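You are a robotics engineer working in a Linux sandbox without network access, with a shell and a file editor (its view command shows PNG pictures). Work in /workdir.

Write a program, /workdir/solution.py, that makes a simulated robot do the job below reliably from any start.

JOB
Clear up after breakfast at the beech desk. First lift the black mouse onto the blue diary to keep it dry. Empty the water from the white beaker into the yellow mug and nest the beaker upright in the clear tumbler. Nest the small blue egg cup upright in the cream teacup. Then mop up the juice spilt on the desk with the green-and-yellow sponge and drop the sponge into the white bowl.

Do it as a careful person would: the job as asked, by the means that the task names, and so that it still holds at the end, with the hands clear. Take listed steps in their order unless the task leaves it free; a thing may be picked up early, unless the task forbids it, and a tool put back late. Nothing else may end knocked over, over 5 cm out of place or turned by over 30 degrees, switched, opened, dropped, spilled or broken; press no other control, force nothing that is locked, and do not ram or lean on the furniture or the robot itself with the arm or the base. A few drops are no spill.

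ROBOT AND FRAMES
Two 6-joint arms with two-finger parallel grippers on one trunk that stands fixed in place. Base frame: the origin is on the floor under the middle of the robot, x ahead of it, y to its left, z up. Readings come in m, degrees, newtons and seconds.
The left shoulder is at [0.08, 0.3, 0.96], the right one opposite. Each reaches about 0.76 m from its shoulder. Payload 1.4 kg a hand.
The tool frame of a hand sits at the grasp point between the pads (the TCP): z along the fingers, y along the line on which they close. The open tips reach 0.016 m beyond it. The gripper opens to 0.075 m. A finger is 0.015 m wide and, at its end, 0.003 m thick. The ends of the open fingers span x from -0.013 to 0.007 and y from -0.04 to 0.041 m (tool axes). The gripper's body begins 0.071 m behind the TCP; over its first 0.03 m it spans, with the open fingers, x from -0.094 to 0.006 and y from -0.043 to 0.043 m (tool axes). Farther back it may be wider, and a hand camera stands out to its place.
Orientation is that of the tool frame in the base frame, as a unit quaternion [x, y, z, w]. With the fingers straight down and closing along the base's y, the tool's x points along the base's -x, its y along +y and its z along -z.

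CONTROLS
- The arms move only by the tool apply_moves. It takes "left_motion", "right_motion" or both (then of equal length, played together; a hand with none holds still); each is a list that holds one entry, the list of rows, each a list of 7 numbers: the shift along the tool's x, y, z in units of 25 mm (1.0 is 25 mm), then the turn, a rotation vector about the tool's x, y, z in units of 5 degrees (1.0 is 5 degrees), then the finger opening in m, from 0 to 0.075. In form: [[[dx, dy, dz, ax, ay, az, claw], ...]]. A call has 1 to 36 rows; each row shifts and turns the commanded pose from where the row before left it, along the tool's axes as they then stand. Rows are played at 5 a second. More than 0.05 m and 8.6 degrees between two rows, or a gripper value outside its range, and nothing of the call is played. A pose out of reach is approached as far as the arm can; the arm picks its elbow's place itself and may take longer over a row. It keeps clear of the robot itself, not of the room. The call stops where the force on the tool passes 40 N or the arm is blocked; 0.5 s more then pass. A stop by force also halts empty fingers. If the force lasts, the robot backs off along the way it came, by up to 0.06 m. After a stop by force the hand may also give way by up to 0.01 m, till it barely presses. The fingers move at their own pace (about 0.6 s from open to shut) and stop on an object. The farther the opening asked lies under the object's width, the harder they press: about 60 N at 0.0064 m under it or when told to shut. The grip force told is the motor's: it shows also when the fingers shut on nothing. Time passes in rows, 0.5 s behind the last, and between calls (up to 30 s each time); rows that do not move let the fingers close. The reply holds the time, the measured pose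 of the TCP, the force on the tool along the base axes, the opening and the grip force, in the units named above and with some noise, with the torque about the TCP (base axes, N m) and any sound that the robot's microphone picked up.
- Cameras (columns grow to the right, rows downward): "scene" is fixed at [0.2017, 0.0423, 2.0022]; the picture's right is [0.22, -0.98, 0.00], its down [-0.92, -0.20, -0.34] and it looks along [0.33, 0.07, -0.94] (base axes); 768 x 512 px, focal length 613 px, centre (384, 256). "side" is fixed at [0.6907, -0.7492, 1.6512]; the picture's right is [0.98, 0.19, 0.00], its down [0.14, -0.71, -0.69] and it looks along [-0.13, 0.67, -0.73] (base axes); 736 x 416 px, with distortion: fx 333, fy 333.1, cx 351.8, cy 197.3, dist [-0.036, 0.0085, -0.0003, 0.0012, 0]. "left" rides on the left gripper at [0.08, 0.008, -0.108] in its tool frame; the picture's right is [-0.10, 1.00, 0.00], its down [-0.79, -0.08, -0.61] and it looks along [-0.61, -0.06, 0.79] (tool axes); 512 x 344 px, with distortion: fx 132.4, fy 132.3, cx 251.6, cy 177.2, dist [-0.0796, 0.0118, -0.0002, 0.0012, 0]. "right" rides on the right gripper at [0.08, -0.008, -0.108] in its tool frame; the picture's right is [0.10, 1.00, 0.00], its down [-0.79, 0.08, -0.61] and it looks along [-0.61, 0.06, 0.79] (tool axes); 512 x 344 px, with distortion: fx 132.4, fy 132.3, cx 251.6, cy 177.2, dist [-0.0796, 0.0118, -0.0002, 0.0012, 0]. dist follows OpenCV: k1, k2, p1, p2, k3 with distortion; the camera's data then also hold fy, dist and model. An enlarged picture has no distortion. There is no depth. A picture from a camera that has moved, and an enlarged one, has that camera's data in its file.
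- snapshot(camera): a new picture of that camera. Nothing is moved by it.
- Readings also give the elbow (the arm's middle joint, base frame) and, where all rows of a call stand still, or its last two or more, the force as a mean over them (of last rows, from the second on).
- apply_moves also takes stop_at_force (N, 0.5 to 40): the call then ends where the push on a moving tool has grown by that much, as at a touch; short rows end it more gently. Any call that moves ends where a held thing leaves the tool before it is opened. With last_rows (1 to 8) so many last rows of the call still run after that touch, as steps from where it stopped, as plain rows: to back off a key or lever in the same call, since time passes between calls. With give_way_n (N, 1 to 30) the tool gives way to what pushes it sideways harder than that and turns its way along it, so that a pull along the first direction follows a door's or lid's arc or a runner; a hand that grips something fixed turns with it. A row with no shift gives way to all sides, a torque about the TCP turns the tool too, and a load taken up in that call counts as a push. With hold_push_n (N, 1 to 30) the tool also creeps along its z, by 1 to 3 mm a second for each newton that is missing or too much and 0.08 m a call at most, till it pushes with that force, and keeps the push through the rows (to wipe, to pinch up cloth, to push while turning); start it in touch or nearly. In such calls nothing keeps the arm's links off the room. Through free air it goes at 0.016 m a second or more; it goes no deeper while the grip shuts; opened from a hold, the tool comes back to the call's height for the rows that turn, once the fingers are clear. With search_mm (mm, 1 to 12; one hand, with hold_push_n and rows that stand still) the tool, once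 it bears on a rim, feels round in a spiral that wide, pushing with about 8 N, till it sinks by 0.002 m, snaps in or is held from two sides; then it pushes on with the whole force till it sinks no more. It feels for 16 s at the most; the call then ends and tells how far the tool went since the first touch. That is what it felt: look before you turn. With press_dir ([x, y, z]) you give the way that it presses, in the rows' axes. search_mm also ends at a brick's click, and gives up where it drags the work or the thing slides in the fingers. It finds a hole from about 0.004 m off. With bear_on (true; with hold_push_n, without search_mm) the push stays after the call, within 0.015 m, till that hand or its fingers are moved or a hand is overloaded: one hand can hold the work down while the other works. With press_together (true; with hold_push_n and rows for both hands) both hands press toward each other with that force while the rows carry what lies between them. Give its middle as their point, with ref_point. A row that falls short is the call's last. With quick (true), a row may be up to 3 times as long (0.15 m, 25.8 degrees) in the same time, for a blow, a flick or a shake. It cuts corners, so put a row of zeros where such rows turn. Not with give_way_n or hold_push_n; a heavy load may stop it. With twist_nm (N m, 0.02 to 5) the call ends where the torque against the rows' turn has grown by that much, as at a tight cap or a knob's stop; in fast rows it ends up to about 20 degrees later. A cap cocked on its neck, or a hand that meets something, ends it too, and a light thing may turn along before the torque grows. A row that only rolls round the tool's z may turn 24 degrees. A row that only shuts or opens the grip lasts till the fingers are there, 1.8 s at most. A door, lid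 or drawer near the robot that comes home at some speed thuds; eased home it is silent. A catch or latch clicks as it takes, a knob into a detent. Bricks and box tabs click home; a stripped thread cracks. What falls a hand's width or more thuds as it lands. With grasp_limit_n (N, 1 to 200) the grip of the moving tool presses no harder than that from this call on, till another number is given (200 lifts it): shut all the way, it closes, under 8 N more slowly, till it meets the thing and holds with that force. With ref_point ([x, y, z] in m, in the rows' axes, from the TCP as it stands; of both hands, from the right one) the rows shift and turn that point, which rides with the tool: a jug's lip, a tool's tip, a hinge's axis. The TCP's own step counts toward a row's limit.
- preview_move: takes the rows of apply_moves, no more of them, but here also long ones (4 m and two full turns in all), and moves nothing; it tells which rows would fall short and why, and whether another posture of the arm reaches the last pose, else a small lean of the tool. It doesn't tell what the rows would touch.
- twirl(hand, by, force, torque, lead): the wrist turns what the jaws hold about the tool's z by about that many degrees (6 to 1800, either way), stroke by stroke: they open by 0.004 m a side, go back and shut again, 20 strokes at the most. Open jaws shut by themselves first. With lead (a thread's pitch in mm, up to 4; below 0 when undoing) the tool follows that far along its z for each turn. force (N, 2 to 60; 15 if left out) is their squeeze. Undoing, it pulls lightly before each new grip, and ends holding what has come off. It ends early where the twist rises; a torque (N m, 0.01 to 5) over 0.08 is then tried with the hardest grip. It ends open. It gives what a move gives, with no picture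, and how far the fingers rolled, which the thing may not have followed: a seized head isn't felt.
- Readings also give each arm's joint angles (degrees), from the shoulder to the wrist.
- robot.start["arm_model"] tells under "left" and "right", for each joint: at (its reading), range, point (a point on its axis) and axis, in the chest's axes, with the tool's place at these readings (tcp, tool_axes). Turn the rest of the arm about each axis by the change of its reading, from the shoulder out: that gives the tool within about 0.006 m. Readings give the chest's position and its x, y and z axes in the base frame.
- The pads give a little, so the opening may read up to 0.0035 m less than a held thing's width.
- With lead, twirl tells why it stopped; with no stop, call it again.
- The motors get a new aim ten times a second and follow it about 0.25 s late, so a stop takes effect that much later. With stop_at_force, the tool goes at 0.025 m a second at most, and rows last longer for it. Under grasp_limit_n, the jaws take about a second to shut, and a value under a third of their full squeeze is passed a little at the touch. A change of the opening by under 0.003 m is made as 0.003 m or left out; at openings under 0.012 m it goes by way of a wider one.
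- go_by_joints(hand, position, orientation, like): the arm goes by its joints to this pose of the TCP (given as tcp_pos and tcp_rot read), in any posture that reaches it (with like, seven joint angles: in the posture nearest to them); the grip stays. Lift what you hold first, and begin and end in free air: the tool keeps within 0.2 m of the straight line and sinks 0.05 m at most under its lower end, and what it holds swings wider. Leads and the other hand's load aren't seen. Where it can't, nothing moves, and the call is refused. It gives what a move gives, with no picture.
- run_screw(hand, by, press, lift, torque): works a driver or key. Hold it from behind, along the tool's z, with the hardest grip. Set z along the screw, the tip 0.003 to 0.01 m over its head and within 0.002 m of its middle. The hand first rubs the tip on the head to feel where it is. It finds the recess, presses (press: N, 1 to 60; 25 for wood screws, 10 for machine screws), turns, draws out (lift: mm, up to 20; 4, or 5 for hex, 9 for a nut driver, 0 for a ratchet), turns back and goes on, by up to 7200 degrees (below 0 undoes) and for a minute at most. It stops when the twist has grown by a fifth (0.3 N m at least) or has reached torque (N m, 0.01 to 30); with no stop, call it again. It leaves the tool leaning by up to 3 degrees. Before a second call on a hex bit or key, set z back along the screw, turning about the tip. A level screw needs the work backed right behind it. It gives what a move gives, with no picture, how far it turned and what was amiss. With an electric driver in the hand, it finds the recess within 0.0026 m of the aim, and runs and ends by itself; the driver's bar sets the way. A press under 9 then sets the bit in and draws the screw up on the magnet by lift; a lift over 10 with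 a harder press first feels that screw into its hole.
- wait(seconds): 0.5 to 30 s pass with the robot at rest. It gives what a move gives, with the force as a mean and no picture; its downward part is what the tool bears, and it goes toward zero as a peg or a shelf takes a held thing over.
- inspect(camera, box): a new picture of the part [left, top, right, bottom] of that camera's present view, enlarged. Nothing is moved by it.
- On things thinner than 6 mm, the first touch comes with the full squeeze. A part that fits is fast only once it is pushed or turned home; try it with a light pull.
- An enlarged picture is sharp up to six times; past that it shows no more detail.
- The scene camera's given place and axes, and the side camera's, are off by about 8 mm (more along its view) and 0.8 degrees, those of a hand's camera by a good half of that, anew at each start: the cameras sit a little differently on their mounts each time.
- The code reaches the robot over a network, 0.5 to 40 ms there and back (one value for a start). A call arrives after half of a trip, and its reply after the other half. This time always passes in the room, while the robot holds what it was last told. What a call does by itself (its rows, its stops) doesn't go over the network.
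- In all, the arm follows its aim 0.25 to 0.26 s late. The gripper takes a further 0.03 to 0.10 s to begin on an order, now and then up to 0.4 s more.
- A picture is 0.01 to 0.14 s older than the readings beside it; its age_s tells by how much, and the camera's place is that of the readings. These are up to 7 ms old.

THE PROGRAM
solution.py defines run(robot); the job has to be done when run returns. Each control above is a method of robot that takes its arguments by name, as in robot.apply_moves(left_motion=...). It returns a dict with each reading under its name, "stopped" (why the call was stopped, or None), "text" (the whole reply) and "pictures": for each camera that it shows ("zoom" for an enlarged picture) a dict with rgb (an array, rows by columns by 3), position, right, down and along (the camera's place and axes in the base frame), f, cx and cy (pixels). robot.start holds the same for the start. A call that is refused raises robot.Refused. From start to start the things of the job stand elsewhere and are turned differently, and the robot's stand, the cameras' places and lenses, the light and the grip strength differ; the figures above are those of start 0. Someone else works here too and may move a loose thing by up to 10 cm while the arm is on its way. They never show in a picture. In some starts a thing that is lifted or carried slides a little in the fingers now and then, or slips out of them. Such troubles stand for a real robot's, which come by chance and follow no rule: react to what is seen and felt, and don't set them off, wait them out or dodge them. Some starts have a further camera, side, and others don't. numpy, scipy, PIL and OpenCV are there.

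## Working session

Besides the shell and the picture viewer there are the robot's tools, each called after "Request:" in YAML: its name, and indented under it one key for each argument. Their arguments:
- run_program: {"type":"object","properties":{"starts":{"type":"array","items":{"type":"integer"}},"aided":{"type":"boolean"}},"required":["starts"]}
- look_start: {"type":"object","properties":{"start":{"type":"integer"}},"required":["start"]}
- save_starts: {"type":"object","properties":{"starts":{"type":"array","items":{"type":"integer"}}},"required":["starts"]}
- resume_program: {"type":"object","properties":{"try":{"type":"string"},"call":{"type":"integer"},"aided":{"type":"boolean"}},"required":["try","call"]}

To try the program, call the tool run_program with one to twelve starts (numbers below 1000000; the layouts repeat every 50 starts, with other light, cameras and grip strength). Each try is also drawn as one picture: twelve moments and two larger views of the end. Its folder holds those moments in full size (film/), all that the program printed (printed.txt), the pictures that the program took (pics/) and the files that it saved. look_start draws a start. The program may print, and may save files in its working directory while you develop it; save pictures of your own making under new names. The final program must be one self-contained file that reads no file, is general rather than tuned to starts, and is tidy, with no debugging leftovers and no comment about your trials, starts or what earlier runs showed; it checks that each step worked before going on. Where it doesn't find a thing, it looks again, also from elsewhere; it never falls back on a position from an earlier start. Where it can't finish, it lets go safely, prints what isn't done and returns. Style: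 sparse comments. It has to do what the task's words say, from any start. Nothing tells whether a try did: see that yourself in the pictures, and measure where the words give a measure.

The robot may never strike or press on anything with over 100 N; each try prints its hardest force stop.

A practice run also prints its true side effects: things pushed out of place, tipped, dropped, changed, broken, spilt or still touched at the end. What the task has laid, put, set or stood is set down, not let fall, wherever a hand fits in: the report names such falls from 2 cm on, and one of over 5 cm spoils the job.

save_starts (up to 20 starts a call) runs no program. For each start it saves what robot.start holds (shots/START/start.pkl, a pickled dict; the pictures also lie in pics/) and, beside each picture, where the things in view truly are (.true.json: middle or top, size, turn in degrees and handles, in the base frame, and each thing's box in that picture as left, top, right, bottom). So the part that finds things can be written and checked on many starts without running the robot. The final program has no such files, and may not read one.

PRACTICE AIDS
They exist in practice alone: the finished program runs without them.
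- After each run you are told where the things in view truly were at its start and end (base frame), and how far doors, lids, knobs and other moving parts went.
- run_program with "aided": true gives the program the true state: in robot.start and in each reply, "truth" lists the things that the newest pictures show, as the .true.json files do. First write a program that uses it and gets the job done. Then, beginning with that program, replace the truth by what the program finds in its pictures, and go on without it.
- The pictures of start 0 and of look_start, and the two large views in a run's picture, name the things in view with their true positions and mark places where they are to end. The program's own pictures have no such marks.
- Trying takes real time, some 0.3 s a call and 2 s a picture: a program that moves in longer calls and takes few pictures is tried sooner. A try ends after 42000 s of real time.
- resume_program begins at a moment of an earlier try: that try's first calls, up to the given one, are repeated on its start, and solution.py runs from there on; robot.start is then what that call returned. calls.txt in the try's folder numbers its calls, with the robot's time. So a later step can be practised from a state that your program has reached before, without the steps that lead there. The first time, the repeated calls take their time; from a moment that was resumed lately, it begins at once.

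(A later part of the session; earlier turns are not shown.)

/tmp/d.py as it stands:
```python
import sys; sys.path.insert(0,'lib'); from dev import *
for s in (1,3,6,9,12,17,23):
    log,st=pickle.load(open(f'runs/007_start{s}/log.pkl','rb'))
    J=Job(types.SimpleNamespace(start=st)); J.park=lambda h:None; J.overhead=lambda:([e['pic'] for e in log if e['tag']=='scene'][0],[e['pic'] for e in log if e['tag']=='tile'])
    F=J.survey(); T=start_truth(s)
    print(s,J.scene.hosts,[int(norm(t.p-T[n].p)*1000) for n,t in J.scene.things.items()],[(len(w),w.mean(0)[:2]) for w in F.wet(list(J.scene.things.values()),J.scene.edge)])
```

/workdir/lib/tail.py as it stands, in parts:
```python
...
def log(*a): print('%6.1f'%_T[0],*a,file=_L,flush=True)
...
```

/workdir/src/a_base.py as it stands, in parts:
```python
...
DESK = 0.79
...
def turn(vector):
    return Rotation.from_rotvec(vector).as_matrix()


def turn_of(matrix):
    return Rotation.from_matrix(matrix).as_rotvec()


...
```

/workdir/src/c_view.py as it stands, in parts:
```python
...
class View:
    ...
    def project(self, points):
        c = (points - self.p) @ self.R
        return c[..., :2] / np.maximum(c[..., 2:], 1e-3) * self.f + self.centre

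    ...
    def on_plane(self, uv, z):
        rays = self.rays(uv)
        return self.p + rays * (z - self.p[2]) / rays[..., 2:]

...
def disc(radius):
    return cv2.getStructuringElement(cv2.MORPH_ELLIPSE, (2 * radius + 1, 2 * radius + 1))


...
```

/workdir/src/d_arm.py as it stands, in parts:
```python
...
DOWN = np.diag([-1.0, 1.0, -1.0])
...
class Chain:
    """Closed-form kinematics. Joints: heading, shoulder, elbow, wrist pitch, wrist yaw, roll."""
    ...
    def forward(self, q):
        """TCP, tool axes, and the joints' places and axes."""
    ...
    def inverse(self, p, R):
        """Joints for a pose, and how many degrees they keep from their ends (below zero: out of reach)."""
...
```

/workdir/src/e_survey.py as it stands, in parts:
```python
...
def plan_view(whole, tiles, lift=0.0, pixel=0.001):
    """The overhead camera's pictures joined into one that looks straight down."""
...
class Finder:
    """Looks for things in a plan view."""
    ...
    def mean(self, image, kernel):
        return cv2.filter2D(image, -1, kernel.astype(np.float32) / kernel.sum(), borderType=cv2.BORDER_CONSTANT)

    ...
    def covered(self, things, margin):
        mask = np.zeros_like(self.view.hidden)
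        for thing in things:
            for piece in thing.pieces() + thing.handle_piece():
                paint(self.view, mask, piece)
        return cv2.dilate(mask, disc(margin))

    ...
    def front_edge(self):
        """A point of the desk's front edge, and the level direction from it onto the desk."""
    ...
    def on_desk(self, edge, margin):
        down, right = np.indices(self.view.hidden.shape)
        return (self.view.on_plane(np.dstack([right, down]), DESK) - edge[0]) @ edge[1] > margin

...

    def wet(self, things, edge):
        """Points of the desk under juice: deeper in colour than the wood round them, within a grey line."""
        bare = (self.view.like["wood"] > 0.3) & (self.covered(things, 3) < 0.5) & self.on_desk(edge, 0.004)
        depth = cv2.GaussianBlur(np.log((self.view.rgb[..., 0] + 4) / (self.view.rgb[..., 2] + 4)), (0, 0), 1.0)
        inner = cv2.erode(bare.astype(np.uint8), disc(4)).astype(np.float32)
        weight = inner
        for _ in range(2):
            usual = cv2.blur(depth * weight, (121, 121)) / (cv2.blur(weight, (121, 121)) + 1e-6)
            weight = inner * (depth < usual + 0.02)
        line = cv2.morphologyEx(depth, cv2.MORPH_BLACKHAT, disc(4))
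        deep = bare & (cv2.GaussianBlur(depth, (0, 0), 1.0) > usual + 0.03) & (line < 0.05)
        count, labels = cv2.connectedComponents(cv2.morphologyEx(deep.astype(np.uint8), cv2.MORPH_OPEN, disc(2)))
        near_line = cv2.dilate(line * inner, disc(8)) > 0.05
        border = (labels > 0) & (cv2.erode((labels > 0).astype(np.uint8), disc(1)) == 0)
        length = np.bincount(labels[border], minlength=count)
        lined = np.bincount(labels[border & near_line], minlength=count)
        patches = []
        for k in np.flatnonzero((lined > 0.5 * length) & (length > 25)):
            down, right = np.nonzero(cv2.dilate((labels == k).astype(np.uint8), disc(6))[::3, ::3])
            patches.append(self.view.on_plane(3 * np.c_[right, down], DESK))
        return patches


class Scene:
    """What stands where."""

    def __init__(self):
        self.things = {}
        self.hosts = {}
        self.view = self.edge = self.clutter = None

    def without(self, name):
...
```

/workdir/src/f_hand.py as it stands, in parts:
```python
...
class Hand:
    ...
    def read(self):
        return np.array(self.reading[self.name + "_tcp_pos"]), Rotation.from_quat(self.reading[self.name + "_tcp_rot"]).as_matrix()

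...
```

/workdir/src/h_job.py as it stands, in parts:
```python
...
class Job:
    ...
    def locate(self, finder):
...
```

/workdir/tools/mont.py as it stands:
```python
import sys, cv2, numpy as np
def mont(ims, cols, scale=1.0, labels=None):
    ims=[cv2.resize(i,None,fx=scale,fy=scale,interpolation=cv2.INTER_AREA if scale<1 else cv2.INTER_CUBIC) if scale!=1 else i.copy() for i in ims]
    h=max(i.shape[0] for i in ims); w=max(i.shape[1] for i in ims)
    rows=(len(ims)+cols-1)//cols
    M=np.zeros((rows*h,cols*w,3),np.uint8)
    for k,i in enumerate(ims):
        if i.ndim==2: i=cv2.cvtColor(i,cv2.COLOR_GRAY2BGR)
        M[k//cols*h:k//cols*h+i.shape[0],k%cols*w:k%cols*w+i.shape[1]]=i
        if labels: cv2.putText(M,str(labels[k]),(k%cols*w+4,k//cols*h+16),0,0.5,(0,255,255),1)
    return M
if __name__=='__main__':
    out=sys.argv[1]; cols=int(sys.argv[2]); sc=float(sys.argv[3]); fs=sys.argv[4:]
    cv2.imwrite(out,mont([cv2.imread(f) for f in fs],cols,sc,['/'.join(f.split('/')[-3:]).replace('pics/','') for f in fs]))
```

```bash
cd /workdir && export OMP_NUM_THREADS=1 && cat > /tmp/k.py <<'E'
import sys; sys.path.insert(0,'/workdir/lib')
from dev import *
np.set_printoptions(suppress=True,linewidth=220,formatter={'float':lambda v:'%5.2f'%v})
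out=pickle.load(open('/workdir/runs/010_start3/ident.pkl','rb'))
moves,start=pickle.load(open('/workdir/runs/010_start3/moves.pkl','rb'))
for h in ('left',):
  ch=Chain(start,h)
  for (tag,t,d),(n,k,r) in zip(out,moves):
    c,q,ja,F,T=d[h]; ja=np.array(ja)[[0,1,3,4,5,6]]; ja[4]-=90
    p,R=ch.forward(ja)[:2]; pr,Rr=ch.forward(q)[:2]; pc,Rc=ch.forward(c)[:2]
    print('%-3s'%tag,'lag',c-ja,'tcp-fk mm',(pr-p)*1000,'deg',np.degrees(turn_of(Rr@R.T)),'cmd-tcp',(pc-pr)*1000)
E
python3 /tmp/k.py
```

```text
up  lag [ 0.30  0.48 -1.34  0.47  0.20  0.20] tcp-fk mm [-0.41  4.78 -0.32] deg [ 0.12  0.02  0.27] cmd-tcp [ 3.80 -2.00  3.70]
out lag [-2.48  1.63 -1.79  0.39 -0.12 11.42] tcp-fk mm [ 0.24 -12.72 -0.22] deg [ 8.42 -1.37 -9.68] cmd-tcp [ 3.70 -5.70 -5.90]
w   lag [-2.48  1.63 -1.79  0.39 -0.12 11.42] tcp-fk mm [ 0.24 -12.72 -0.02] deg [ 8.42 -1.37 -9.68] cmd-tcp [ 3.70 -5.70 -6.10]
w   lag [-2.48  1.63 -1.69  0.39 -0.12 11.42] tcp-fk mm [-0.06 -12.83 -0.72] deg [ 8.43 -1.27 -9.67] cmd-tcp [ 3.70 -5.60 -6.10]
w   lag [-2.48  1.63 -1.69  0.39 -0.12 11.42] tcp-fk mm [ 0.04 -13.03 -0.72] deg [ 8.43 -1.27 -9.67] cmd-tcp [ 3.60 -5.40 -6.10]
s   lag [-2.17  1.28 -1.34  0.84  0.19 11.83] tcp-fk mm [-0.15 -10.42 -0.93] deg [ 8.75 -1.31 -9.56] cmd-tcp [ 1.45 -3.41 -5.91]
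s   lag [-1.86  0.93 -0.99  0.59  0.40 12.04] tcp-fk mm [ 0.19 -7.71 -0.78] deg [ 8.67 -1.29 -9.45] cmd-tcp [ 1.07 -1.94 -4.21]
s   lag [-1.55  0.58 -1.34  0.94  0.51 12.45] tcp-fk mm [ 0.21 -5.55 -0.53] deg [ 8.84 -1.24 -9.73] cmd-tcp [ 1.06 -0.08  0.69]
s   lag [-1.24  0.33 -1.29  1.19  0.32 12.76] tcp-fk mm [ 0.10 -3.45 -0.95] deg [ 8.95 -1.23 -9.64] cmd-tcp [ 0.22  0.86  2.79]
s   lag [-0.73  0.08 -1.44  1.44  0.53 13.27] tcp-fk mm [ 0.69  3.79 -0.53] deg [ 9.34 -1.26 -9.54] cmd-tcp [-0.54  0.09  5.30]
s   lag [-0.32  0.23 -1.39  1.49  0.54 13.78] tcp-fk mm [ 0.36  8.27 -1.64] deg [ 9.66 -1.28 -9.73] cmd-tcp [-0.44  0.40  4.41]
s   lag [-0.01  0.08 -1.24  1.44  0.45 14.09] tcp-fk mm [ 0.72 10.74 -0.17] deg [ 9.87 -1.38 -9.68] cmd-tcp [-1.06  1.19  3.62]
s   lag [ 0.50  0.03 -1.29  0.89  0.56 14.40] tcp-fk mm [ 0.41 17.18 -0.62] deg [ 9.74 -1.24 -9.34] cmd-tcp [ 1.48  0.67  6.24]
s   lag [ 0.91  0.08 -1.34  1.04  0.57 15.11] tcp-fk mm [ 0.70 22.56 -0.99] deg [10.50 -1.21 -9.56] cmd-tcp [ 0.90  0.13  6.05]
w   lag [ 0.91  0.08 -1.44  1.04  0.57 15.11] tcp-fk mm [ 0.93 22.46 -0.01] deg [10.39 -1.42 -9.60] cmd-tcp [ 1.00  0.23  5.75]
s   lag [ 0.70  0.43 -0.69  0.29  0.46 14.90] tcp-fk mm [ 0.57 21.66 -1.34] deg [10.57 -1.25 -9.54] cmd-tcp [ 1.58 -1.63  0.24]
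s   lag [ 0.29  0.78 -1.14  0.44  0.15 14.69] tcp-fk mm [ 0.83 17.59 -0.84] deg [10.49 -1.35 -9.88] cmd-tcp [ 2.04 -2.91 -1.08]
s   lag [-0.02  1.13 -0.59 -0.01  0.04 14.18] tcp-fk mm [ 0.52 15.61 -1.34] deg [10.27 -1.14 -9.52] cmd-tcp [ 2.16 -4.90 -6.79]
s   lag [-0.43  1.38 -1.14  0.34 -0.07 13.97] tcp-fk mm [ 0.55 11.28 -1.12] deg [10.36 -1.27 -9.83] cmd-tcp [ 2.46 -5.41 -6.70]
s   lag [-0.74  1.23 -0.79  0.19  0.02 13.26] tcp-fk mm [ 0.24  8.31 -0.83] deg [ 9.77 -1.22 -9.37] cmd-tcp [ 2.12 -6.04 -7.51]
s   lag [-1.25  1.48 -1.14 -0.16  0.01 12.85] tcp-fk mm [ 0.38  1.84 -0.73] deg [ 9.34 -1.21 -9.59] cmd-tcp [ 4.06 -5.38 -6.91]
s   lag [-1.76  1.53 -1.19 -0.21 -0.20 12.54] tcp-fk mm [ 0.24 -4.85 -0.96] deg [ 9.28 -1.16 -10.03] cmd-tcp [ 4.27 -5.04 -6.71]
s   lag [-2.07  1.78 -1.64  0.54 -0.01 12.13] tcp-fk mm [ 0.08 -7.56 -1.23] deg [ 9.20 -1.17 -9.80] cmd-tcp [ 3.15 -5.51 -7.91]
s   lag [-2.58  1.63 -1.69  0.19 -0.02 11.62] tcp-fk mm [-0.08 -14.25 -1.45] deg [ 8.77 -1.26 -10.17] cmd-tcp [ 4.40 -4.80 -4.90]
s   lag [-2.89  1.88 -1.84  0.64  0.17 11.31] tcp-fk mm [-0.18 -17.02 -1.28] deg [ 8.65 -1.27 -10.06] cmd-tcp [ 3.32 -5.20 -7.89]
s   lag [-3.30  1.83 -1.69  0.39  0.26 10.90] tcp-fk mm [-0.29 -21.91 -1.03] deg [ 8.44 -1.24 -10.12] cmd-tcp [ 3.61 -4.92 -8.08]
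s   lag [-3.81  1.38 -1.84  1.04  0.05 10.59] tcp-fk mm [-0.40 -28.26 -0.17] deg [ 8.33 -1.33 -10.44] cmd-tcp [ 1.67 -5.15 -4.87]
w   lag [-3.81  1.38 -1.84  1.04  0.05 10.59] tcp-fk mm [-0.40 -28.26 -0.07] deg [ 8.33 -1.48 -10.43] cmd-tcp [ 1.67 -5.15 -4.97]
b1  lag [-1.01  0.28 -1.94  1.54  0.85 13.09] tcp-fk mm [ 0.45  1.26 -1.55] deg [ 9.29 -1.40 -9.80] cmd-tcp [ 0.92  0.39  7.34]
w   lag [-1.01  0.28 -1.94  1.54  0.85 13.09] tcp-fk mm [ 0.35  1.56 -1.65] deg [ 9.29 -1.40 -9.80] cmd-tcp [ 1.02  0.09  7.44]
b1  lag [-3.61  2.08 -2.84  1.14  0.15 10.49] tcp-fk mm [-0.29 -24.69 -0.07] deg [ 8.16 -1.38 -10.06] cmd-tcp [ 4.27 -6.25 -5.57]
w   lag [-3.71  2.18 -2.74  1.14  0.15 10.49] tcp-fk mm [-0.38 -26.49 -1.22] deg [ 8.07 -1.23 -10.20] cmd-tcp [ 4.07 -5.55 -6.17]
b6  lag [-1.11  0.38 -2.04  1.34  0.55 12.89] tcp-fk mm [ 0.14 -1.51 -1.09] deg [ 8.95 -1.27 -9.75] cmd-tcp [ 2.12  1.09  7.14]
w   lag [-1.11  0.38 -2.04  1.34  0.65 12.89] tcp-fk mm [ 0.16 -1.22 -0.72] deg [ 9.01 -1.28 -9.68] cmd-tcp [ 2.12  1.09  6.74]
b6  lag [-3.81  1.98 -2.04  1.04 -0.05 10.39] tcp-fk mm [-0.68 -28.48 -0.63] deg [ 8.05 -1.24 -10.12] cmd-tcp [ 2.57 -5.35 -9.27]
w   lag [-3.81  1.98 -2.04  0.94 -0.05 10.39] tcp-fk mm [-0.35 -28.37 -0.66] deg [ 8.04 -1.34 -10.13] cmd-tcp [ 2.57 -5.45 -8.97]
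b1  lag [-2.41  0.68 -1.64  0.84  0.65 11.79] tcp-fk mm [ 0.10 -16.84 -0.79] deg [ 8.49 -1.38 -10.19] cmd-tcp [ 2.16  1.77  2.18]
w   lag [-2.41  0.68 -1.64  0.84  0.65 11.79] tcp-fk mm [ 0.10 -16.74 -0.49] deg [ 8.49 -1.38 -10.19] cmd-tcp [ 2.16  1.67  1.88]
b1  lag [-3.71  1.88 -1.74  0.94 -0.05 10.49] tcp-fk mm [-0.51 -26.63 -1.24] deg [ 8.18 -1.32 -10.18] cmd-tcp [ 1.87 -6.05 -9.47]
w   lag [-3.71  1.88 -1.84  1.04 -0.05 10.49] tcp-fk mm [-0.75 -26.73 -1.60] deg [ 8.18 -1.21 -10.19] cmd-tcp [ 2.07 -5.95 -8.67]
b4  lag [-2.31  0.48 -1.64  1.24  0.55 11.59] tcp-fk mm [-0.45 -15.43 -0.48] deg [ 8.20 -1.24 -9.80] cmd-tcp [ 1.36  0.97  2.98]
w   lag [-2.31  0.48 -1.64  1.24  0.55 11.59] tcp-fk mm [-0.45 -15.43 -0.58] deg [ 8.20 -1.24 -9.80] cmd-tcp [ 1.36  0.97  3.08]
b4  lag [-3.71  1.78 -1.64  0.34  0.15 10.29] tcp-fk mm [-0.50 -26.96 -1.02] deg [ 7.86 -1.29 -9.98] cmd-tcp [ 3.57 -5.25 -7.77]
w   lag [-3.71  1.78 -1.64  0.44  0.15 10.29] tcp-fk mm [-0.83 -26.96 -1.09] deg [ 7.87 -1.19 -9.97] cmd-tcp [ 3.57 -5.25 -7.97]
c1  lag [-1.31  1.93 -2.04  0.94  0.55 12.79] tcp-fk mm [ 0.36 -5.80 -0.74] deg [ 9.32 -1.36 -9.52] cmd-tcp [ 2.93  2.82 -8.53]
w   lag [-1.31  1.93 -2.04  0.94  0.45 12.79] tcp-fk mm [ 0.34 -5.99 -0.91] deg [ 9.21 -1.34 -9.49] cmd-tcp [ 2.93  2.72 -8.33]
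c1  lag [-3.81  0.78 -2.74  1.44 -0.25 10.39] tcp-fk mm [-0.57 -28.63 -1.17] deg [ 7.78 -1.22 -10.39] cmd-tcp [ 3.17 -5.75  7.83]
w   lag [-3.81  0.78 -2.74  1.44 -0.25 10.39] tcp-fk mm [-0.47 -29.63 -0.37] deg [ 7.78 -1.22 -10.39] cmd-tcp [ 3.07 -4.75  7.03]
c6  lag [-1.11  1.93 -1.44  0.54  0.65 12.89] tcp-fk mm [ 0.45 -1.06 -0.74] deg [ 9.36 -1.35 -9.34] cmd-tcp [ 2.33  0.62 -11.73]
w   lag [-1.11  1.93 -1.44  0.54  0.65 12.89] tcp-fk mm [ 0.35 -0.96 -1.04] deg [ 9.32 -1.30 -9.23] cmd-tcp [ 2.43  0.52 -11.43]
c6  lag [-3.81  0.78 -2.34  1.04 -0.05 10.29] tcp-fk mm [-0.92 -28.93 -1.08] deg [ 7.78 -1.24 -10.32] cmd-tcp [ 3.67 -4.95  5.93]
w   lag [-3.81  0.78 -2.34  1.04 -0.05 10.29] tcp-fk mm [-0.52 -29.53 -1.28] deg [ 7.78 -1.24 -10.32] cmd-tcp [ 3.27 -4.35  6.13]
c3  lag [ 0.59  1.48 -0.44 -0.16  0.45 14.49] tcp-fk mm [ 0.70 17.53 -0.45] deg [10.42 -1.24 -8.75] cmd-tcp [ 1.43  1.27 -12.37]
w   lag [ 0.69  1.58 -0.44 -0.16  0.45 14.49] tcp-fk mm [ 0.70 19.02 -1.41] deg [10.32 -1.16 -8.69] cmd-tcp [ 1.43  0.87 -12.47]
c3  lag [-3.81  0.48 -2.74  1.44 -0.15 10.39] tcp-fk mm [-0.40 -29.04 -0.64] deg [ 7.77 -1.29 -10.50] cmd-tcp [ 3.07 -5.05 10.43]
w   lag [-3.81  0.48 -2.64  1.44 -0.15 10.49] tcp-fk mm [-0.61 -29.17 -1.05] deg [ 7.85 -1.20 -10.56] cmd-tcp [ 2.97 -4.85 10.13]
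```

```bash
cd /workdir; python3 - <<'E'
import pickle,numpy as np
np.set_printoptions(suppress=True,linewidth=220,formatter={'float':lambda v:'%5.2f'%v})
out=pickle.load(open('runs/010_start3/ident.pkl','rb'))
for i in (0,1,5,13,26,28,54):
    print(out[i][2]['left'][2],out[i][2]['left'][1],out[i][2]['right'][2],out[i][2]['right'][1])
moves,start=pickle.load(open('/workdir/runs/010_start3/moves.pkl','rb'))
for k,v in start['arm_model']['left'].items(): print(k,np.round(v,3).tolist())
print(moves[5][2]['text'])
E
```

```text
[-0.3, 16.8, 0.0, 81.3, 62.3, 89.8, -0.2] [ 0.37 16.72 81.47 62.23 -0.22  0.21] [-0.3, 17.3, 0.0, 81.3, 62.4, 90.0, -0.2] [-0.28 17.21 81.36 62.31 -0.04 -0.17]
[1.0, 48.1, 0.0, 50.6, 33.4, 83.8, -5.7] [-0.97 48.01 50.74 33.23 -6.29  5.78] [4.8, 28.0, 0.0, 77.7, 39.9, 87.6, -3.9] [ 4.88 27.95 77.74 39.86  2.33 -3.89]
[0.9, 48.1, 0.0, 50.5, 33.3, 83.7, -5.9] [-0.92 47.94 50.85 33.08 -6.22  5.86] [5.0, 28.0, 0.0, 77.6, 39.6, 87.1, -3.9] [ 4.96 27.98 77.61 39.69  2.90 -3.87]
[-0.5, 46.5, 0.0, 53.3, 35.9, 85.0, -7.5] [ 0.53 46.50 53.32 35.95 -4.87  7.47] [6.5, 26.1, 0.0, 80.7, 41.5, 85.4, -2.6] [ 6.50 26.02 80.80 41.41  4.50 -2.61]
[1.7, 49.4, 0.0, 49.6, 31.7, 83.0, -5.5] [-1.68 49.41 49.45 31.84 -6.93  5.50] [4.6, 29.0, 0.0, 76.9, 38.3, 87.8, -4.6] [ 4.59 28.94 76.92 38.27  2.17 -4.59]
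[0.4, 48.0, 0.0, 52.2, 33.7, 83.7, -6.5] [-0.40 47.99 52.39 33.55 -6.34  6.51] [5.6, 28.2, 0.0, 78.7, 40.0, 86.8, -3.3] [ 5.57 28.19 78.66 39.94  3.19 -3.42]
[1.7, 50.3, 0.0, 50.5, 31.3, 83.2, -5.3] [-1.69 50.29 50.53 31.25 -6.88  5.31] [4.5, 30.3, 0.0, 77.4, 37.4, 87.2, -4.5] [ 4.48 30.19 77.49 37.28  2.74 -4.40]
at [-0.33, 26.61, 0.0, 93.19, 59.86, 89.77, -0.25]
range [[-148.0, 173.0], [-88.0, 118.0], [0.0, 0.0], [2.0, 175.0], [-88.0, 88.0], [2.0, 178.0], [-118.0, 118.0]]
point [[0.06, 0.3, -0.041], [0.08, 0.3, 0.0], [0.08, 0.3, 0.0], [0.198, 0.301, 0.236], [0.441, 0.302, 0.166], [0.481, 0.302, 0.093], [0.441, 0.302, 0.057]]
axis [[0.0, 0.0, -1.0], [-0.006, 1.0, 0.0], [0.0, 0.0, 0.0], [-0.006, 1.0, 0.0], [-0.006, 1.0, 0.0], [1.0, 0.006, 0.006], [-0.006, 0.004, 1.0]]Traceback (most recent call last):
  File "<stdin>", line 7, in <module>
    return _wrapfunc(a, 'round', decimals=decimals, out=out)
    return _wrapit(obj, method, *args, **kwds)
    result = getattr(arr, method)(*args, **kwds)
numpy._core._exceptions._UFuncOutputCastingError: Cannot cast ufunc 'multiply' output from dtype('float64') to dtype('bool') with casting rule 'same_kind'
```

```bash
cd /workdir && export OMP_NUM_THREADS=1 && cat > /tmp/l.py <<'E'
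import sys; sys.path.insert(0,'/workdir/lib')
from dev import *
from scipy.optimize import minimize
np.set_printoptions(suppress=True,linewidth=220,formatter={'float':lambda v:'%5.2f'%v})
def load(run,h,skip=()):
    moves,start=pickle.load(open(f'/workdir/runs/{run}/moves.pkl','rb')); ch=Chain(start,h); s=1 if h=='left' else -1
    p=np.array([0.4,0.3*s,0.885]); R=DOWN.copy(); D=[]
    for n,k,r in moves:
        if h+'_motion' not in k: continue
        P=[];A=[]
        for row in k[h+'_motion'][0]:
            row=np.array(row); p=p+R@row[:3]*0.025; R=R@turn(np.radians(row[3:6]*5)); P.append(p);A.append(R)
        pr,Rr=np.array(r[h+'_tcp_pos']),Rotation.from_quat(r[h+'_tcp_rot']).as_matrix()
        D.append((ch.inverse(np.array(P),np.array(A))[0],pr,Rr,r['time'],not any(a<=r['time']<=b for a,b in skip)))
    return ch,D
S=[load('010_start3','left'),load('010_start3','right'),
   load('009_start3','left',[(25,25.5),(31,36),(43,48),(55,63),(73,76.1)]),
   load('009_start6','left',[(21,27.2),(42,43),(49,54),(61,67),(73,82),(98,102)])]
def res(W,ch,D):
    x=D[0][0][0].copy(); X=[]
    for cs,*_ in D:
        for c in cs: x=np.clip(x,c-W,c+W)
        X.append(x)
    P,A=ch.forward(np.array(X))[:2]
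    return np.c_[(np.array([d[1] for d in D])-P)*1000,np.degrees(turn_of(np.array([d[2] for d in D])@A.swapaxes(1,2)))]
def cost(W,sets):
    c=0
    for ch,D in sets:
        r=np.diff(res(np.abs(W),ch,D),axis=0); ok=np.array([d[4] for d in D]); ok=ok[1:]&ok[:-1]
        c+=np.sum(np.sqrt(1+(r[ok]*[1,1,1,3,3,3])**2))
    return c
if __name__=='__main__':
  for sets in [[s] for s in S]+[S]:
    o=minimize(cost,np.array([.25,.7,.5,.4,.3,.3]),args=(sets,),method='Powell'); W=np.abs(o.x)
    print('W',W)
  for ch,D in S:
    r=res(W,ch,D); d=np.diff(r,axis=0); ok=np.array([d[4] for d in D]); ok=ok[1:]&ok[:-1]
    print('rms step',np.sqrt((d[ok]**2).mean(0)),'max',np.abs(d[ok]).max(0),'sd',r[1:][ok].std(0))
  ch,D=S[2]
  for x,d in zip(res(W,ch,D),D): print('%5.1f'%d[3],len(d[0]),x,d[1]*1000,'' if d[4] else 'contact')
E
python3 /tmp/l.py
```

```text
W [ 0.22  0.79  0.27  0.04  0.30  0.27]
W [ 0.23  0.77  0.40  0.22  0.36  0.23]
W [ 0.10  0.52  0.39  0.34  0.23  0.15]
W [ 0.26  0.69  0.43  0.34  0.12  0.14]
W [ 0.24  0.74  0.31  0.18  0.30  0.23]
rms step [ 1.25  0.88  2.37  0.14  0.36  0.16] max [ 2.84  1.79  6.24  0.29  0.83  0.34] sd [ 0.99  0.88  1.96  0.09  0.27  0.15]
rms step [ 1.25  0.67  1.63  0.17  0.31  0.16] max [ 2.41  1.56  3.28  0.37  0.72  0.29] sd [ 1.07  0.67  1.16  0.13  0.28  0.11]
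rms step [ 2.26  1.59  4.33  0.17  0.66  0.27] max [ 4.73  2.65  8.93  0.41  1.78  0.61] sd [ 1.28  1.05  2.35  0.13  0.33  0.14]
rms step [ 1.60  1.41  3.48  0.24  0.55  0.18] max [ 3.38  3.22  8.86  0.66  1.24  0.40] sd [ 1.10  1.02  2.97  0.18  0.38  0.15]
  1.7 6 [-1.77  1.03  1.76 -0.13 -0.70  0.03] [297.50 299.60 959.00] 
  8.5 7 [-2.96  0.05 -2.20 -0.16 -0.26  0.11] [449.20 318.20 924.20] 
 10.5 7 [-3.45  1.60  2.29 -0.25 -0.32  0.06] [532.80 241.80 1001.90] 
 12.9 8 [-2.30  2.17  1.59 -0.19 -0.38  0.08] [687.40 249.90 879.30] 
 14.4 4 [-3.64  3.28 -0.05 -0.27  0.02  0.29] [685.70 254.30 846.90] 
 15.1 1 [-2.85  0.71  0.40 -0.22 -0.02 -0.22] [686.30 251.80 849.30] 
 16.6 4 [-2.82  3.36 -2.80 -0.18  0.14  0.14] [686.00 252.60 811.30] 
 17.3 1 [-4.44  0.86 -1.78 -0.10  0.52 -0.02] [681.90 250.50 810.90] 
 18.2 2 [-3.88  1.84 -2.52 -0.41  0.39 -0.09] [685.60 251.20 812.70] 
 18.9 1 [-1.96  0.13  0.07 -0.44  0.04  0.15] [688.90 249.30 820.20] 
 19.9 1 [-3.79  1.13 -0.79 -0.14  0.14 -0.01] [683.20 250.60 821.90] 
 20.6 1 [ 0.10  0.57  6.39 -0.04 -0.69  0.20] [692.80 249.40 835.40] 
 21.8 3 [-3.97  1.73 -2.53 -0.24  0.19  0.06] [684.50 250.90 818.90] 
 25.4 2 [-1.57  1.73 -1.03 -0.24 -0.06 -0.06] [686.90 250.90 820.40] contact
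 27.0 5 [-2.29  1.69 -1.08 -0.27  0.23  0.04] [684.00 251.00 839.50] 
 29.4 9 [-3.11  1.86  1.76 -0.25  0.02  0.28] [528.20 290.60 853.50] 
 31.2 6 [-3.63  2.42 -1.36 -0.38  0.30  0.22] [531.80 294.10 831.20] contact
 32.3 3 [-4.29  1.25 -0.62 -0.19  0.51  0.06] [534.10 293.10 823.30] contact
 35.4 5 [-3.29  1.02 -1.07 -0.16  0.11  0.10] [531.40 293.20 859.40] contact
 38.2 11 [-0.74  1.20  3.84 -0.41 -1.22 -0.07] [359.40 295.10 942.00] 
 40.8 10 [-5.47  3.29 -2.13 -0.00  0.55  0.23] [527.70 305.30 860.80] 
 43.0 8 [-2.71  1.07 -0.30 -0.12 -0.00  0.04] [527.00 303.20 824.40] contact
 44.1 3 [ 1.00  1.04  6.05 -0.40 -1.13 -0.18] [530.70 303.70 818.70] contact
 46.2 8 [ 3.94  5.97  6.04  0.61 -1.69  0.59] [534.90 262.80 820.40] contact
 47.9 5 [-1.89  5.44 -0.05  0.43 -0.22  0.40] [534.70 262.70 857.70] contact
 50.7 11 [-2.22  0.33  4.25 -0.40 -0.83 -0.29] [361.80 263.70 941.60] 
 53.2 10 [-5.89  2.73 -3.36 -0.24  0.42  0.32] [547.50 304.50 862.00] 
 55.2 7 [-4.78  0.72 -1.33 -0.30  0.31 -0.06] [543.90 302.20 831.70] contact
 56.3 3 [-2.29  0.85  1.82 -0.50 -0.02 -0.01] [546.30 301.90 822.20] contact
 61.3 22 [ 1.40  3.31  6.19 -0.01 -0.94  0.41] [539.00 268.90 823.50] contact
 62.9 5 [-3.81  3.63  1.77  0.00 -0.26  0.34] [539.30 268.90 864.70] contact
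 65.7 11 [-0.99  1.01  4.35 -0.47 -0.64  0.15] [369.10 270.10 947.10] 
 68.8 12 [-3.69  2.96 -2.35 -0.27  0.12  0.05] [544.50 433.40 917.40] 
 69.8 2 [-4.19  2.41 -1.50 -0.32  0.50  0.32] [545.30 435.70 906.10] 
 71.6 6 [-3.52  2.32 -1.04 -0.52  0.22  0.01] [547.10 435.20 857.90] 
 73.0 4 [-1.83  3.38  2.97 -0.32 -0.37  0.18] [548.20 435.90 842.30] contact
 74.1 2 [-1.93  3.38  2.97 -0.32 -0.37  0.18] [548.10 435.90 842.30] contact
 76.0 7 [-2.65  2.30 -0.08 -0.21 -0.34  0.10] [549.20 435.30 897.50] contact
 78.5 10 [-1.18  2.36  1.70 -0.34 -1.02  0.23] [305.60 303.00 964.60] 
```

```bash
cd /workdir && export OMP_NUM_THREADS=1
cat > /tmp/w.py <<'E'
import sys; sys.path.insert(0,'/workdir/lib')
from dev import *
rows=[]
for run,c in (('009_start3',[.5263,.2676,.79]),('009_start6',[.5145,.2744,.79])):
    P=[p for p in pickle.load(open(f'/workdir/runs/{run}/pics.pkl','rb')) if p[2]['camera']=='scene']
    Z=[p[3]['zoom'] for p in P if 'zoom' in p[3] and p[2]['box'][2]-p[2]['box'][0]<200]
    print(len(Z),[z['rgb'].shape for z in Z],Z[0]['position'])
    a=[];b=[];d=[]
    for z in Z:
        z=dict(z,rgb=cv2.GaussianBlur(z['rgb'].astype(np.float32),(0,0),1.5))
        v=plan_view(z,[]); u=np.round(v.project(np.array(c))).astype(int); im=v.rgb[u[1]-85:u[1]+85,u[0]-85:u[0]+85]
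        dep=np.log((im[...,0]+4)/(im[...,2]+4)); lum=np.log(im.sum(-1)+10)
        f=lambda x,s:np.dstack([np.clip(128+(x-np.median(x))*s,0,255)]*3)
        a.append(im[...,::-1]*1.4); b.append(f(dep,900)); d.append(f(lum,900))
    rows+=[np.hstack(a+b+d)[:,:170*8],np.hstack(d+d)]
im=np.vstack([rows[0],rows[2],np.hstack([rows[1][:,:680],rows[3][:,:680]])])
cv2.imwrite('/workdir/view/a.png',cv2.resize(np.clip(im,0,255).astype(np.uint8),None,fx=1.3,fy=1.3))
import json
C=np.array([pickle.load(open(f'/workdir/shots/{s}/start.pkl','rb'))['pictures']['scene']['position'] for s in range(40)]); print(C.min(0),C.max(0))
E
python3 /tmp/w.py
```

```text
4 [(512, 768, 3), (512, 768, 3), (512, 768, 3), (512, 768, 3)] [0.701 0.245 1.967]
4 [(512, 768, 3), (512, 768, 3), (512, 768, 3), (512, 768, 3)] [0.496 0.201 2.055]
[ 0.202 -0.357  1.946] [0.892 0.502 2.065]
```

View /workdir/view/a.png

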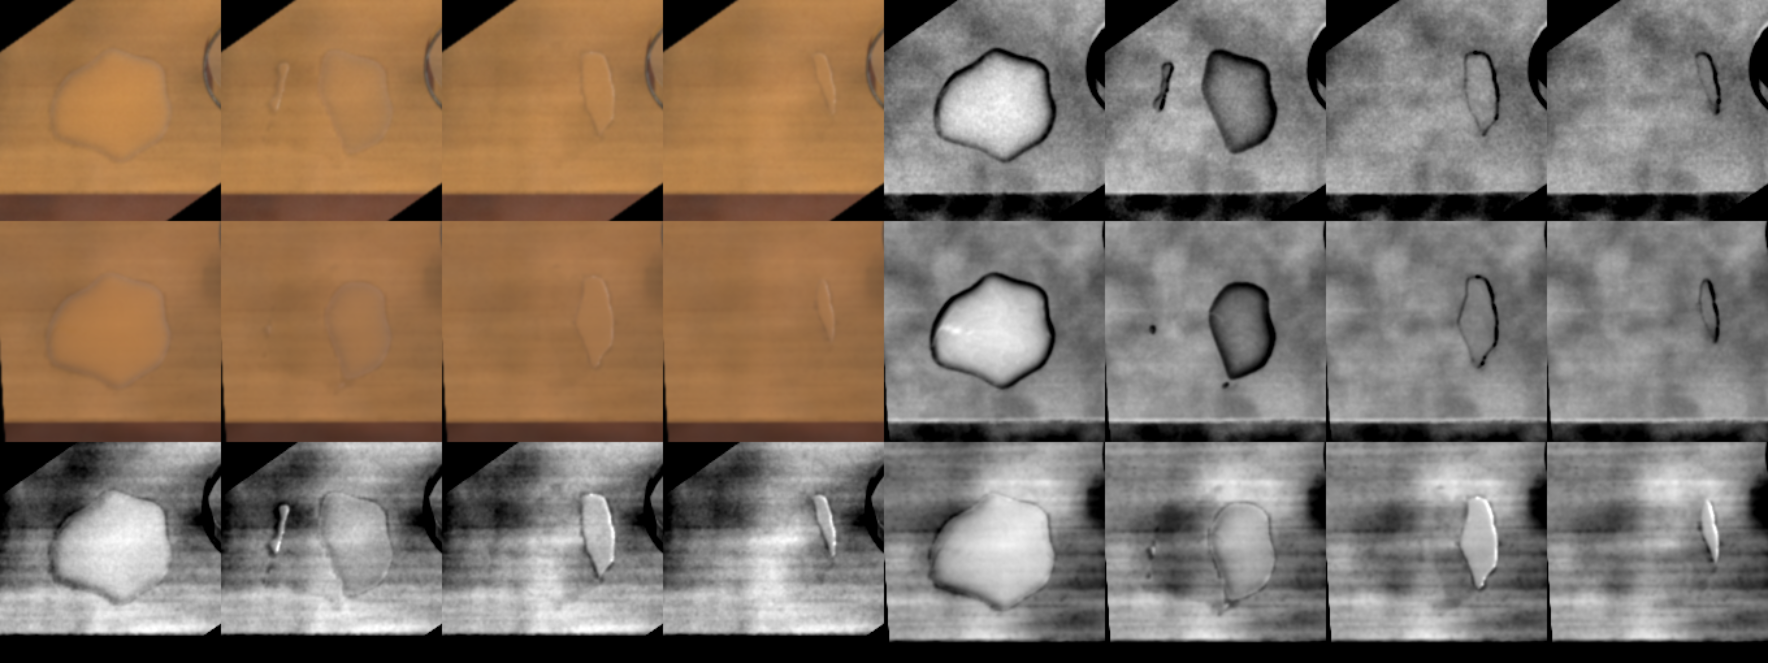

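```bash
cd /workdir && export OMP_NUM_THREADS=1 && cat /tmp/d.py | head -30; python3 - <<'E'
import re
s=open('src/e_survey.py').read()
a=s.index('    def wet(self'); b=s.index('class Scene')
s=s[:a]+'''    def wet(self, things, edge):
        """Patches of the desk within a grey line, as a liquid has at its rim: their points and depth of colour."""
        bare = (self.view.like["wood"] > 0.3) & (self.covered(things, 3) < 0.5) & self.on_desk(edge, 0.002)
        bare = cv2.morphologyEx((bare & (self.view.hidden < 0.5)).astype(np.uint8), cv2.MORPH_CLOSE, disc(1))
        inner = cv2.erode(bare, disc(3)) > 0
        depth = cv2.GaussianBlur(np.log((self.view.rgb[..., 0] + 4) / (self.view.rgb[..., 2] + 4)), (0, 0), 0.9)
        line = cv2.morphologyEx(depth, cv2.MORPH_BLACKHAT, disc(5)) * inner
        grain = max(np.percentile(line[inner], 85), 0.012)
        count, labels = cv2.connectedComponents(cv2.dilate((line > 1.8 * grain).astype(np.uint8), disc(2)))
        patches = []
        for k in np.flatnonzero(np.bincount(labels[line > 3 * grain], minlength=count)[1:] > 8) + 1:
            patch = cv2.fillConvexPoly(np.zeros_like(bare), cv2.convexHull(cv2.findNonZero((labels == k).astype(np.uint8))), 1)
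            core, ring = cv2.erode(patch, disc(7)) > 0, (cv2.dilate(patch, disc(12)) > patch) & inner
            deeper = np.median(depth[core]) - np.median(depth[ring]) if core.any() and ring.any() else 0.0
            down, right = np.nonzero((patch * bare)[::3, ::3])
            if len(down):
                patches.append((self.view.on_plane(3 * np.c_[right, down], DESK), deeper))
        return patches


'''+s[b:]
open('src/e_survey.py','w').write(s)
E
cat > /tmp/w2.py <<'E'
import sys,time; sys.path.insert(0,'/workdir/lib')
from dev import *
import os
def sets():
    for s in (1,3,6,9,12,17,23):
        log,start=pickle.load(open(f'/workdir/runs/007_start{s}/log.pkl','rb'))
        yield '7_%d'%s,[l['pic'] for l in log if l['tag']=='scene'][0],[l['pic'] for l in log if l['tag']=='tile']
    for r in ('008_start3','008_start12','009_start3','009_start6'):
        P=[p for p in pickle.load(open(f'/workdir/runs/{r}/pics.pkl','rb')) if p[2]['camera']=='scene']
        k=[i for i,p in enumerate(P) if 'scene' in p[3]][-1]
        yield r,P[k][3]['scene'],[p[3]['zoom'] for p in P[k+1:] if p[1]==P[k][1]]
ims=[]
for name,w,t in sets():
    job=Job.__new__(Job); job.scene=Scene(); job.hands=[]
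    F=Finder(plan_view(w,t)); T=list(job.locate(F).values()); e=F.front_edge()
    t0=time.time(); W=F.wet(T,e); 
    print(name,'%.2f'%(time.time()-t0),len(W),[(np.round(p.mean(0)[:2]*1000).astype(int).tolist(),len(p),round(float(d),3)) for p,d in W if p[:,0].mean()<0.7 and abs(p[:,1].mean())<0.6],'edge',round(e[0][0],3))
    im=np.clip(F.view.rgb*1.2,0,255).astype(np.uint8)[...,::-1].copy()
    for p,d in W:
        for u in F.view.project(p): im[int(round(u[1])),int(round(u[0]))]=(255,255,0)
    ims.append(im[150:500,200:1000])
ims.append(ims[0]*0)
cv2.imwrite('/workdir/view/a.png',cv2.resize(np.vstack([np.hstack(ims[i:i+3]) for i in range(0,12,3)]),None,fx=.7,fy=.7,interpolation=cv2.INTER_AREA))
E
python3 /tmp/w2.py
```

```text
import sys; sys.path.insert(0,'lib'); from dev import *
for s in (1,3,6,9,12,17,23):
    log,st=pickle.load(open(f'runs/007_start{s}/log.pkl','rb'))
    J=Job(types.SimpleNamespace(start=st)); J.park=lambda h:None; J.overhead=lambda:([e['pic'] for e in log if e['tag']=='scene'][0],[e['pic'] for e in log if e['tag']=='tile'])
    F=J.survey(); T=start_truth(s)
    print(s,J.scene.hosts,[int(norm(t.p-T[n].p)*1000) for n,t in J.scene.things.items()],[(len(w),w.mean(0)[:2]) for w in F.wet(list(J.scene.things.values()),J.scene.edge)])
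7_1 0.25 16 [([587, -552], 1877, 0.004), ([577, 363], 812, 0.058), ([533, -321], 38, 0.0)] edge 0.507
7_3 0.16 11 [([601, -12], 75, 0.08), ([530, 267], 792, 0.077)] edge 0.462
7_6 0.40 35 [([695, -420], 54, 0.0), ([515, 274], 835, 0.081), ([455, -414], 21, 0.0)] edge 0.445
7_9 0.26 22 [([524, 217], 830, 0.078)] edge 0.454
7_12 0.56 56 [([534, 255], 762, 0.078), ([485, -456], 15, 0.0)] edge 0.469
7_17 0.18 13 [([653, -239], 22, 0.0), ([562, 359], 854, 0.069)] edge 0.497
7_23 0.38 36 [([664, -551], 4066, 0.004), ([656, -299], 32, 0.0), ([641, 64], 18, 0.0), ([593, 384], 834, 0.071), ([624, 50], 29, 0.0), ([596, -70], 11, 0.0), ([533, -299], 59, -0.056)] edge 0.523
008_start3 0.20 15 [([599, 22], 33, 0.0), ([530, 267], 800, 0.072)] edge 0.462
008_start12 0.23 18 [([620, 40], 38, -0.241), ([588, -22], 33, -0.398), ([542, 270], 452, 0.077), ([556, 431], 19, 0.0), ([512, 226], 145, -0.006), ([495, -101], 68, 0.027)] edge 0.469
009_start3 0.17 13 [([549, 229], 119, -0.004)] edge 0.462
009_start6 0.27 24 [([605, -315], 52, 0.0), ([531, 232], 81, -0.104)] edge 0.445
```

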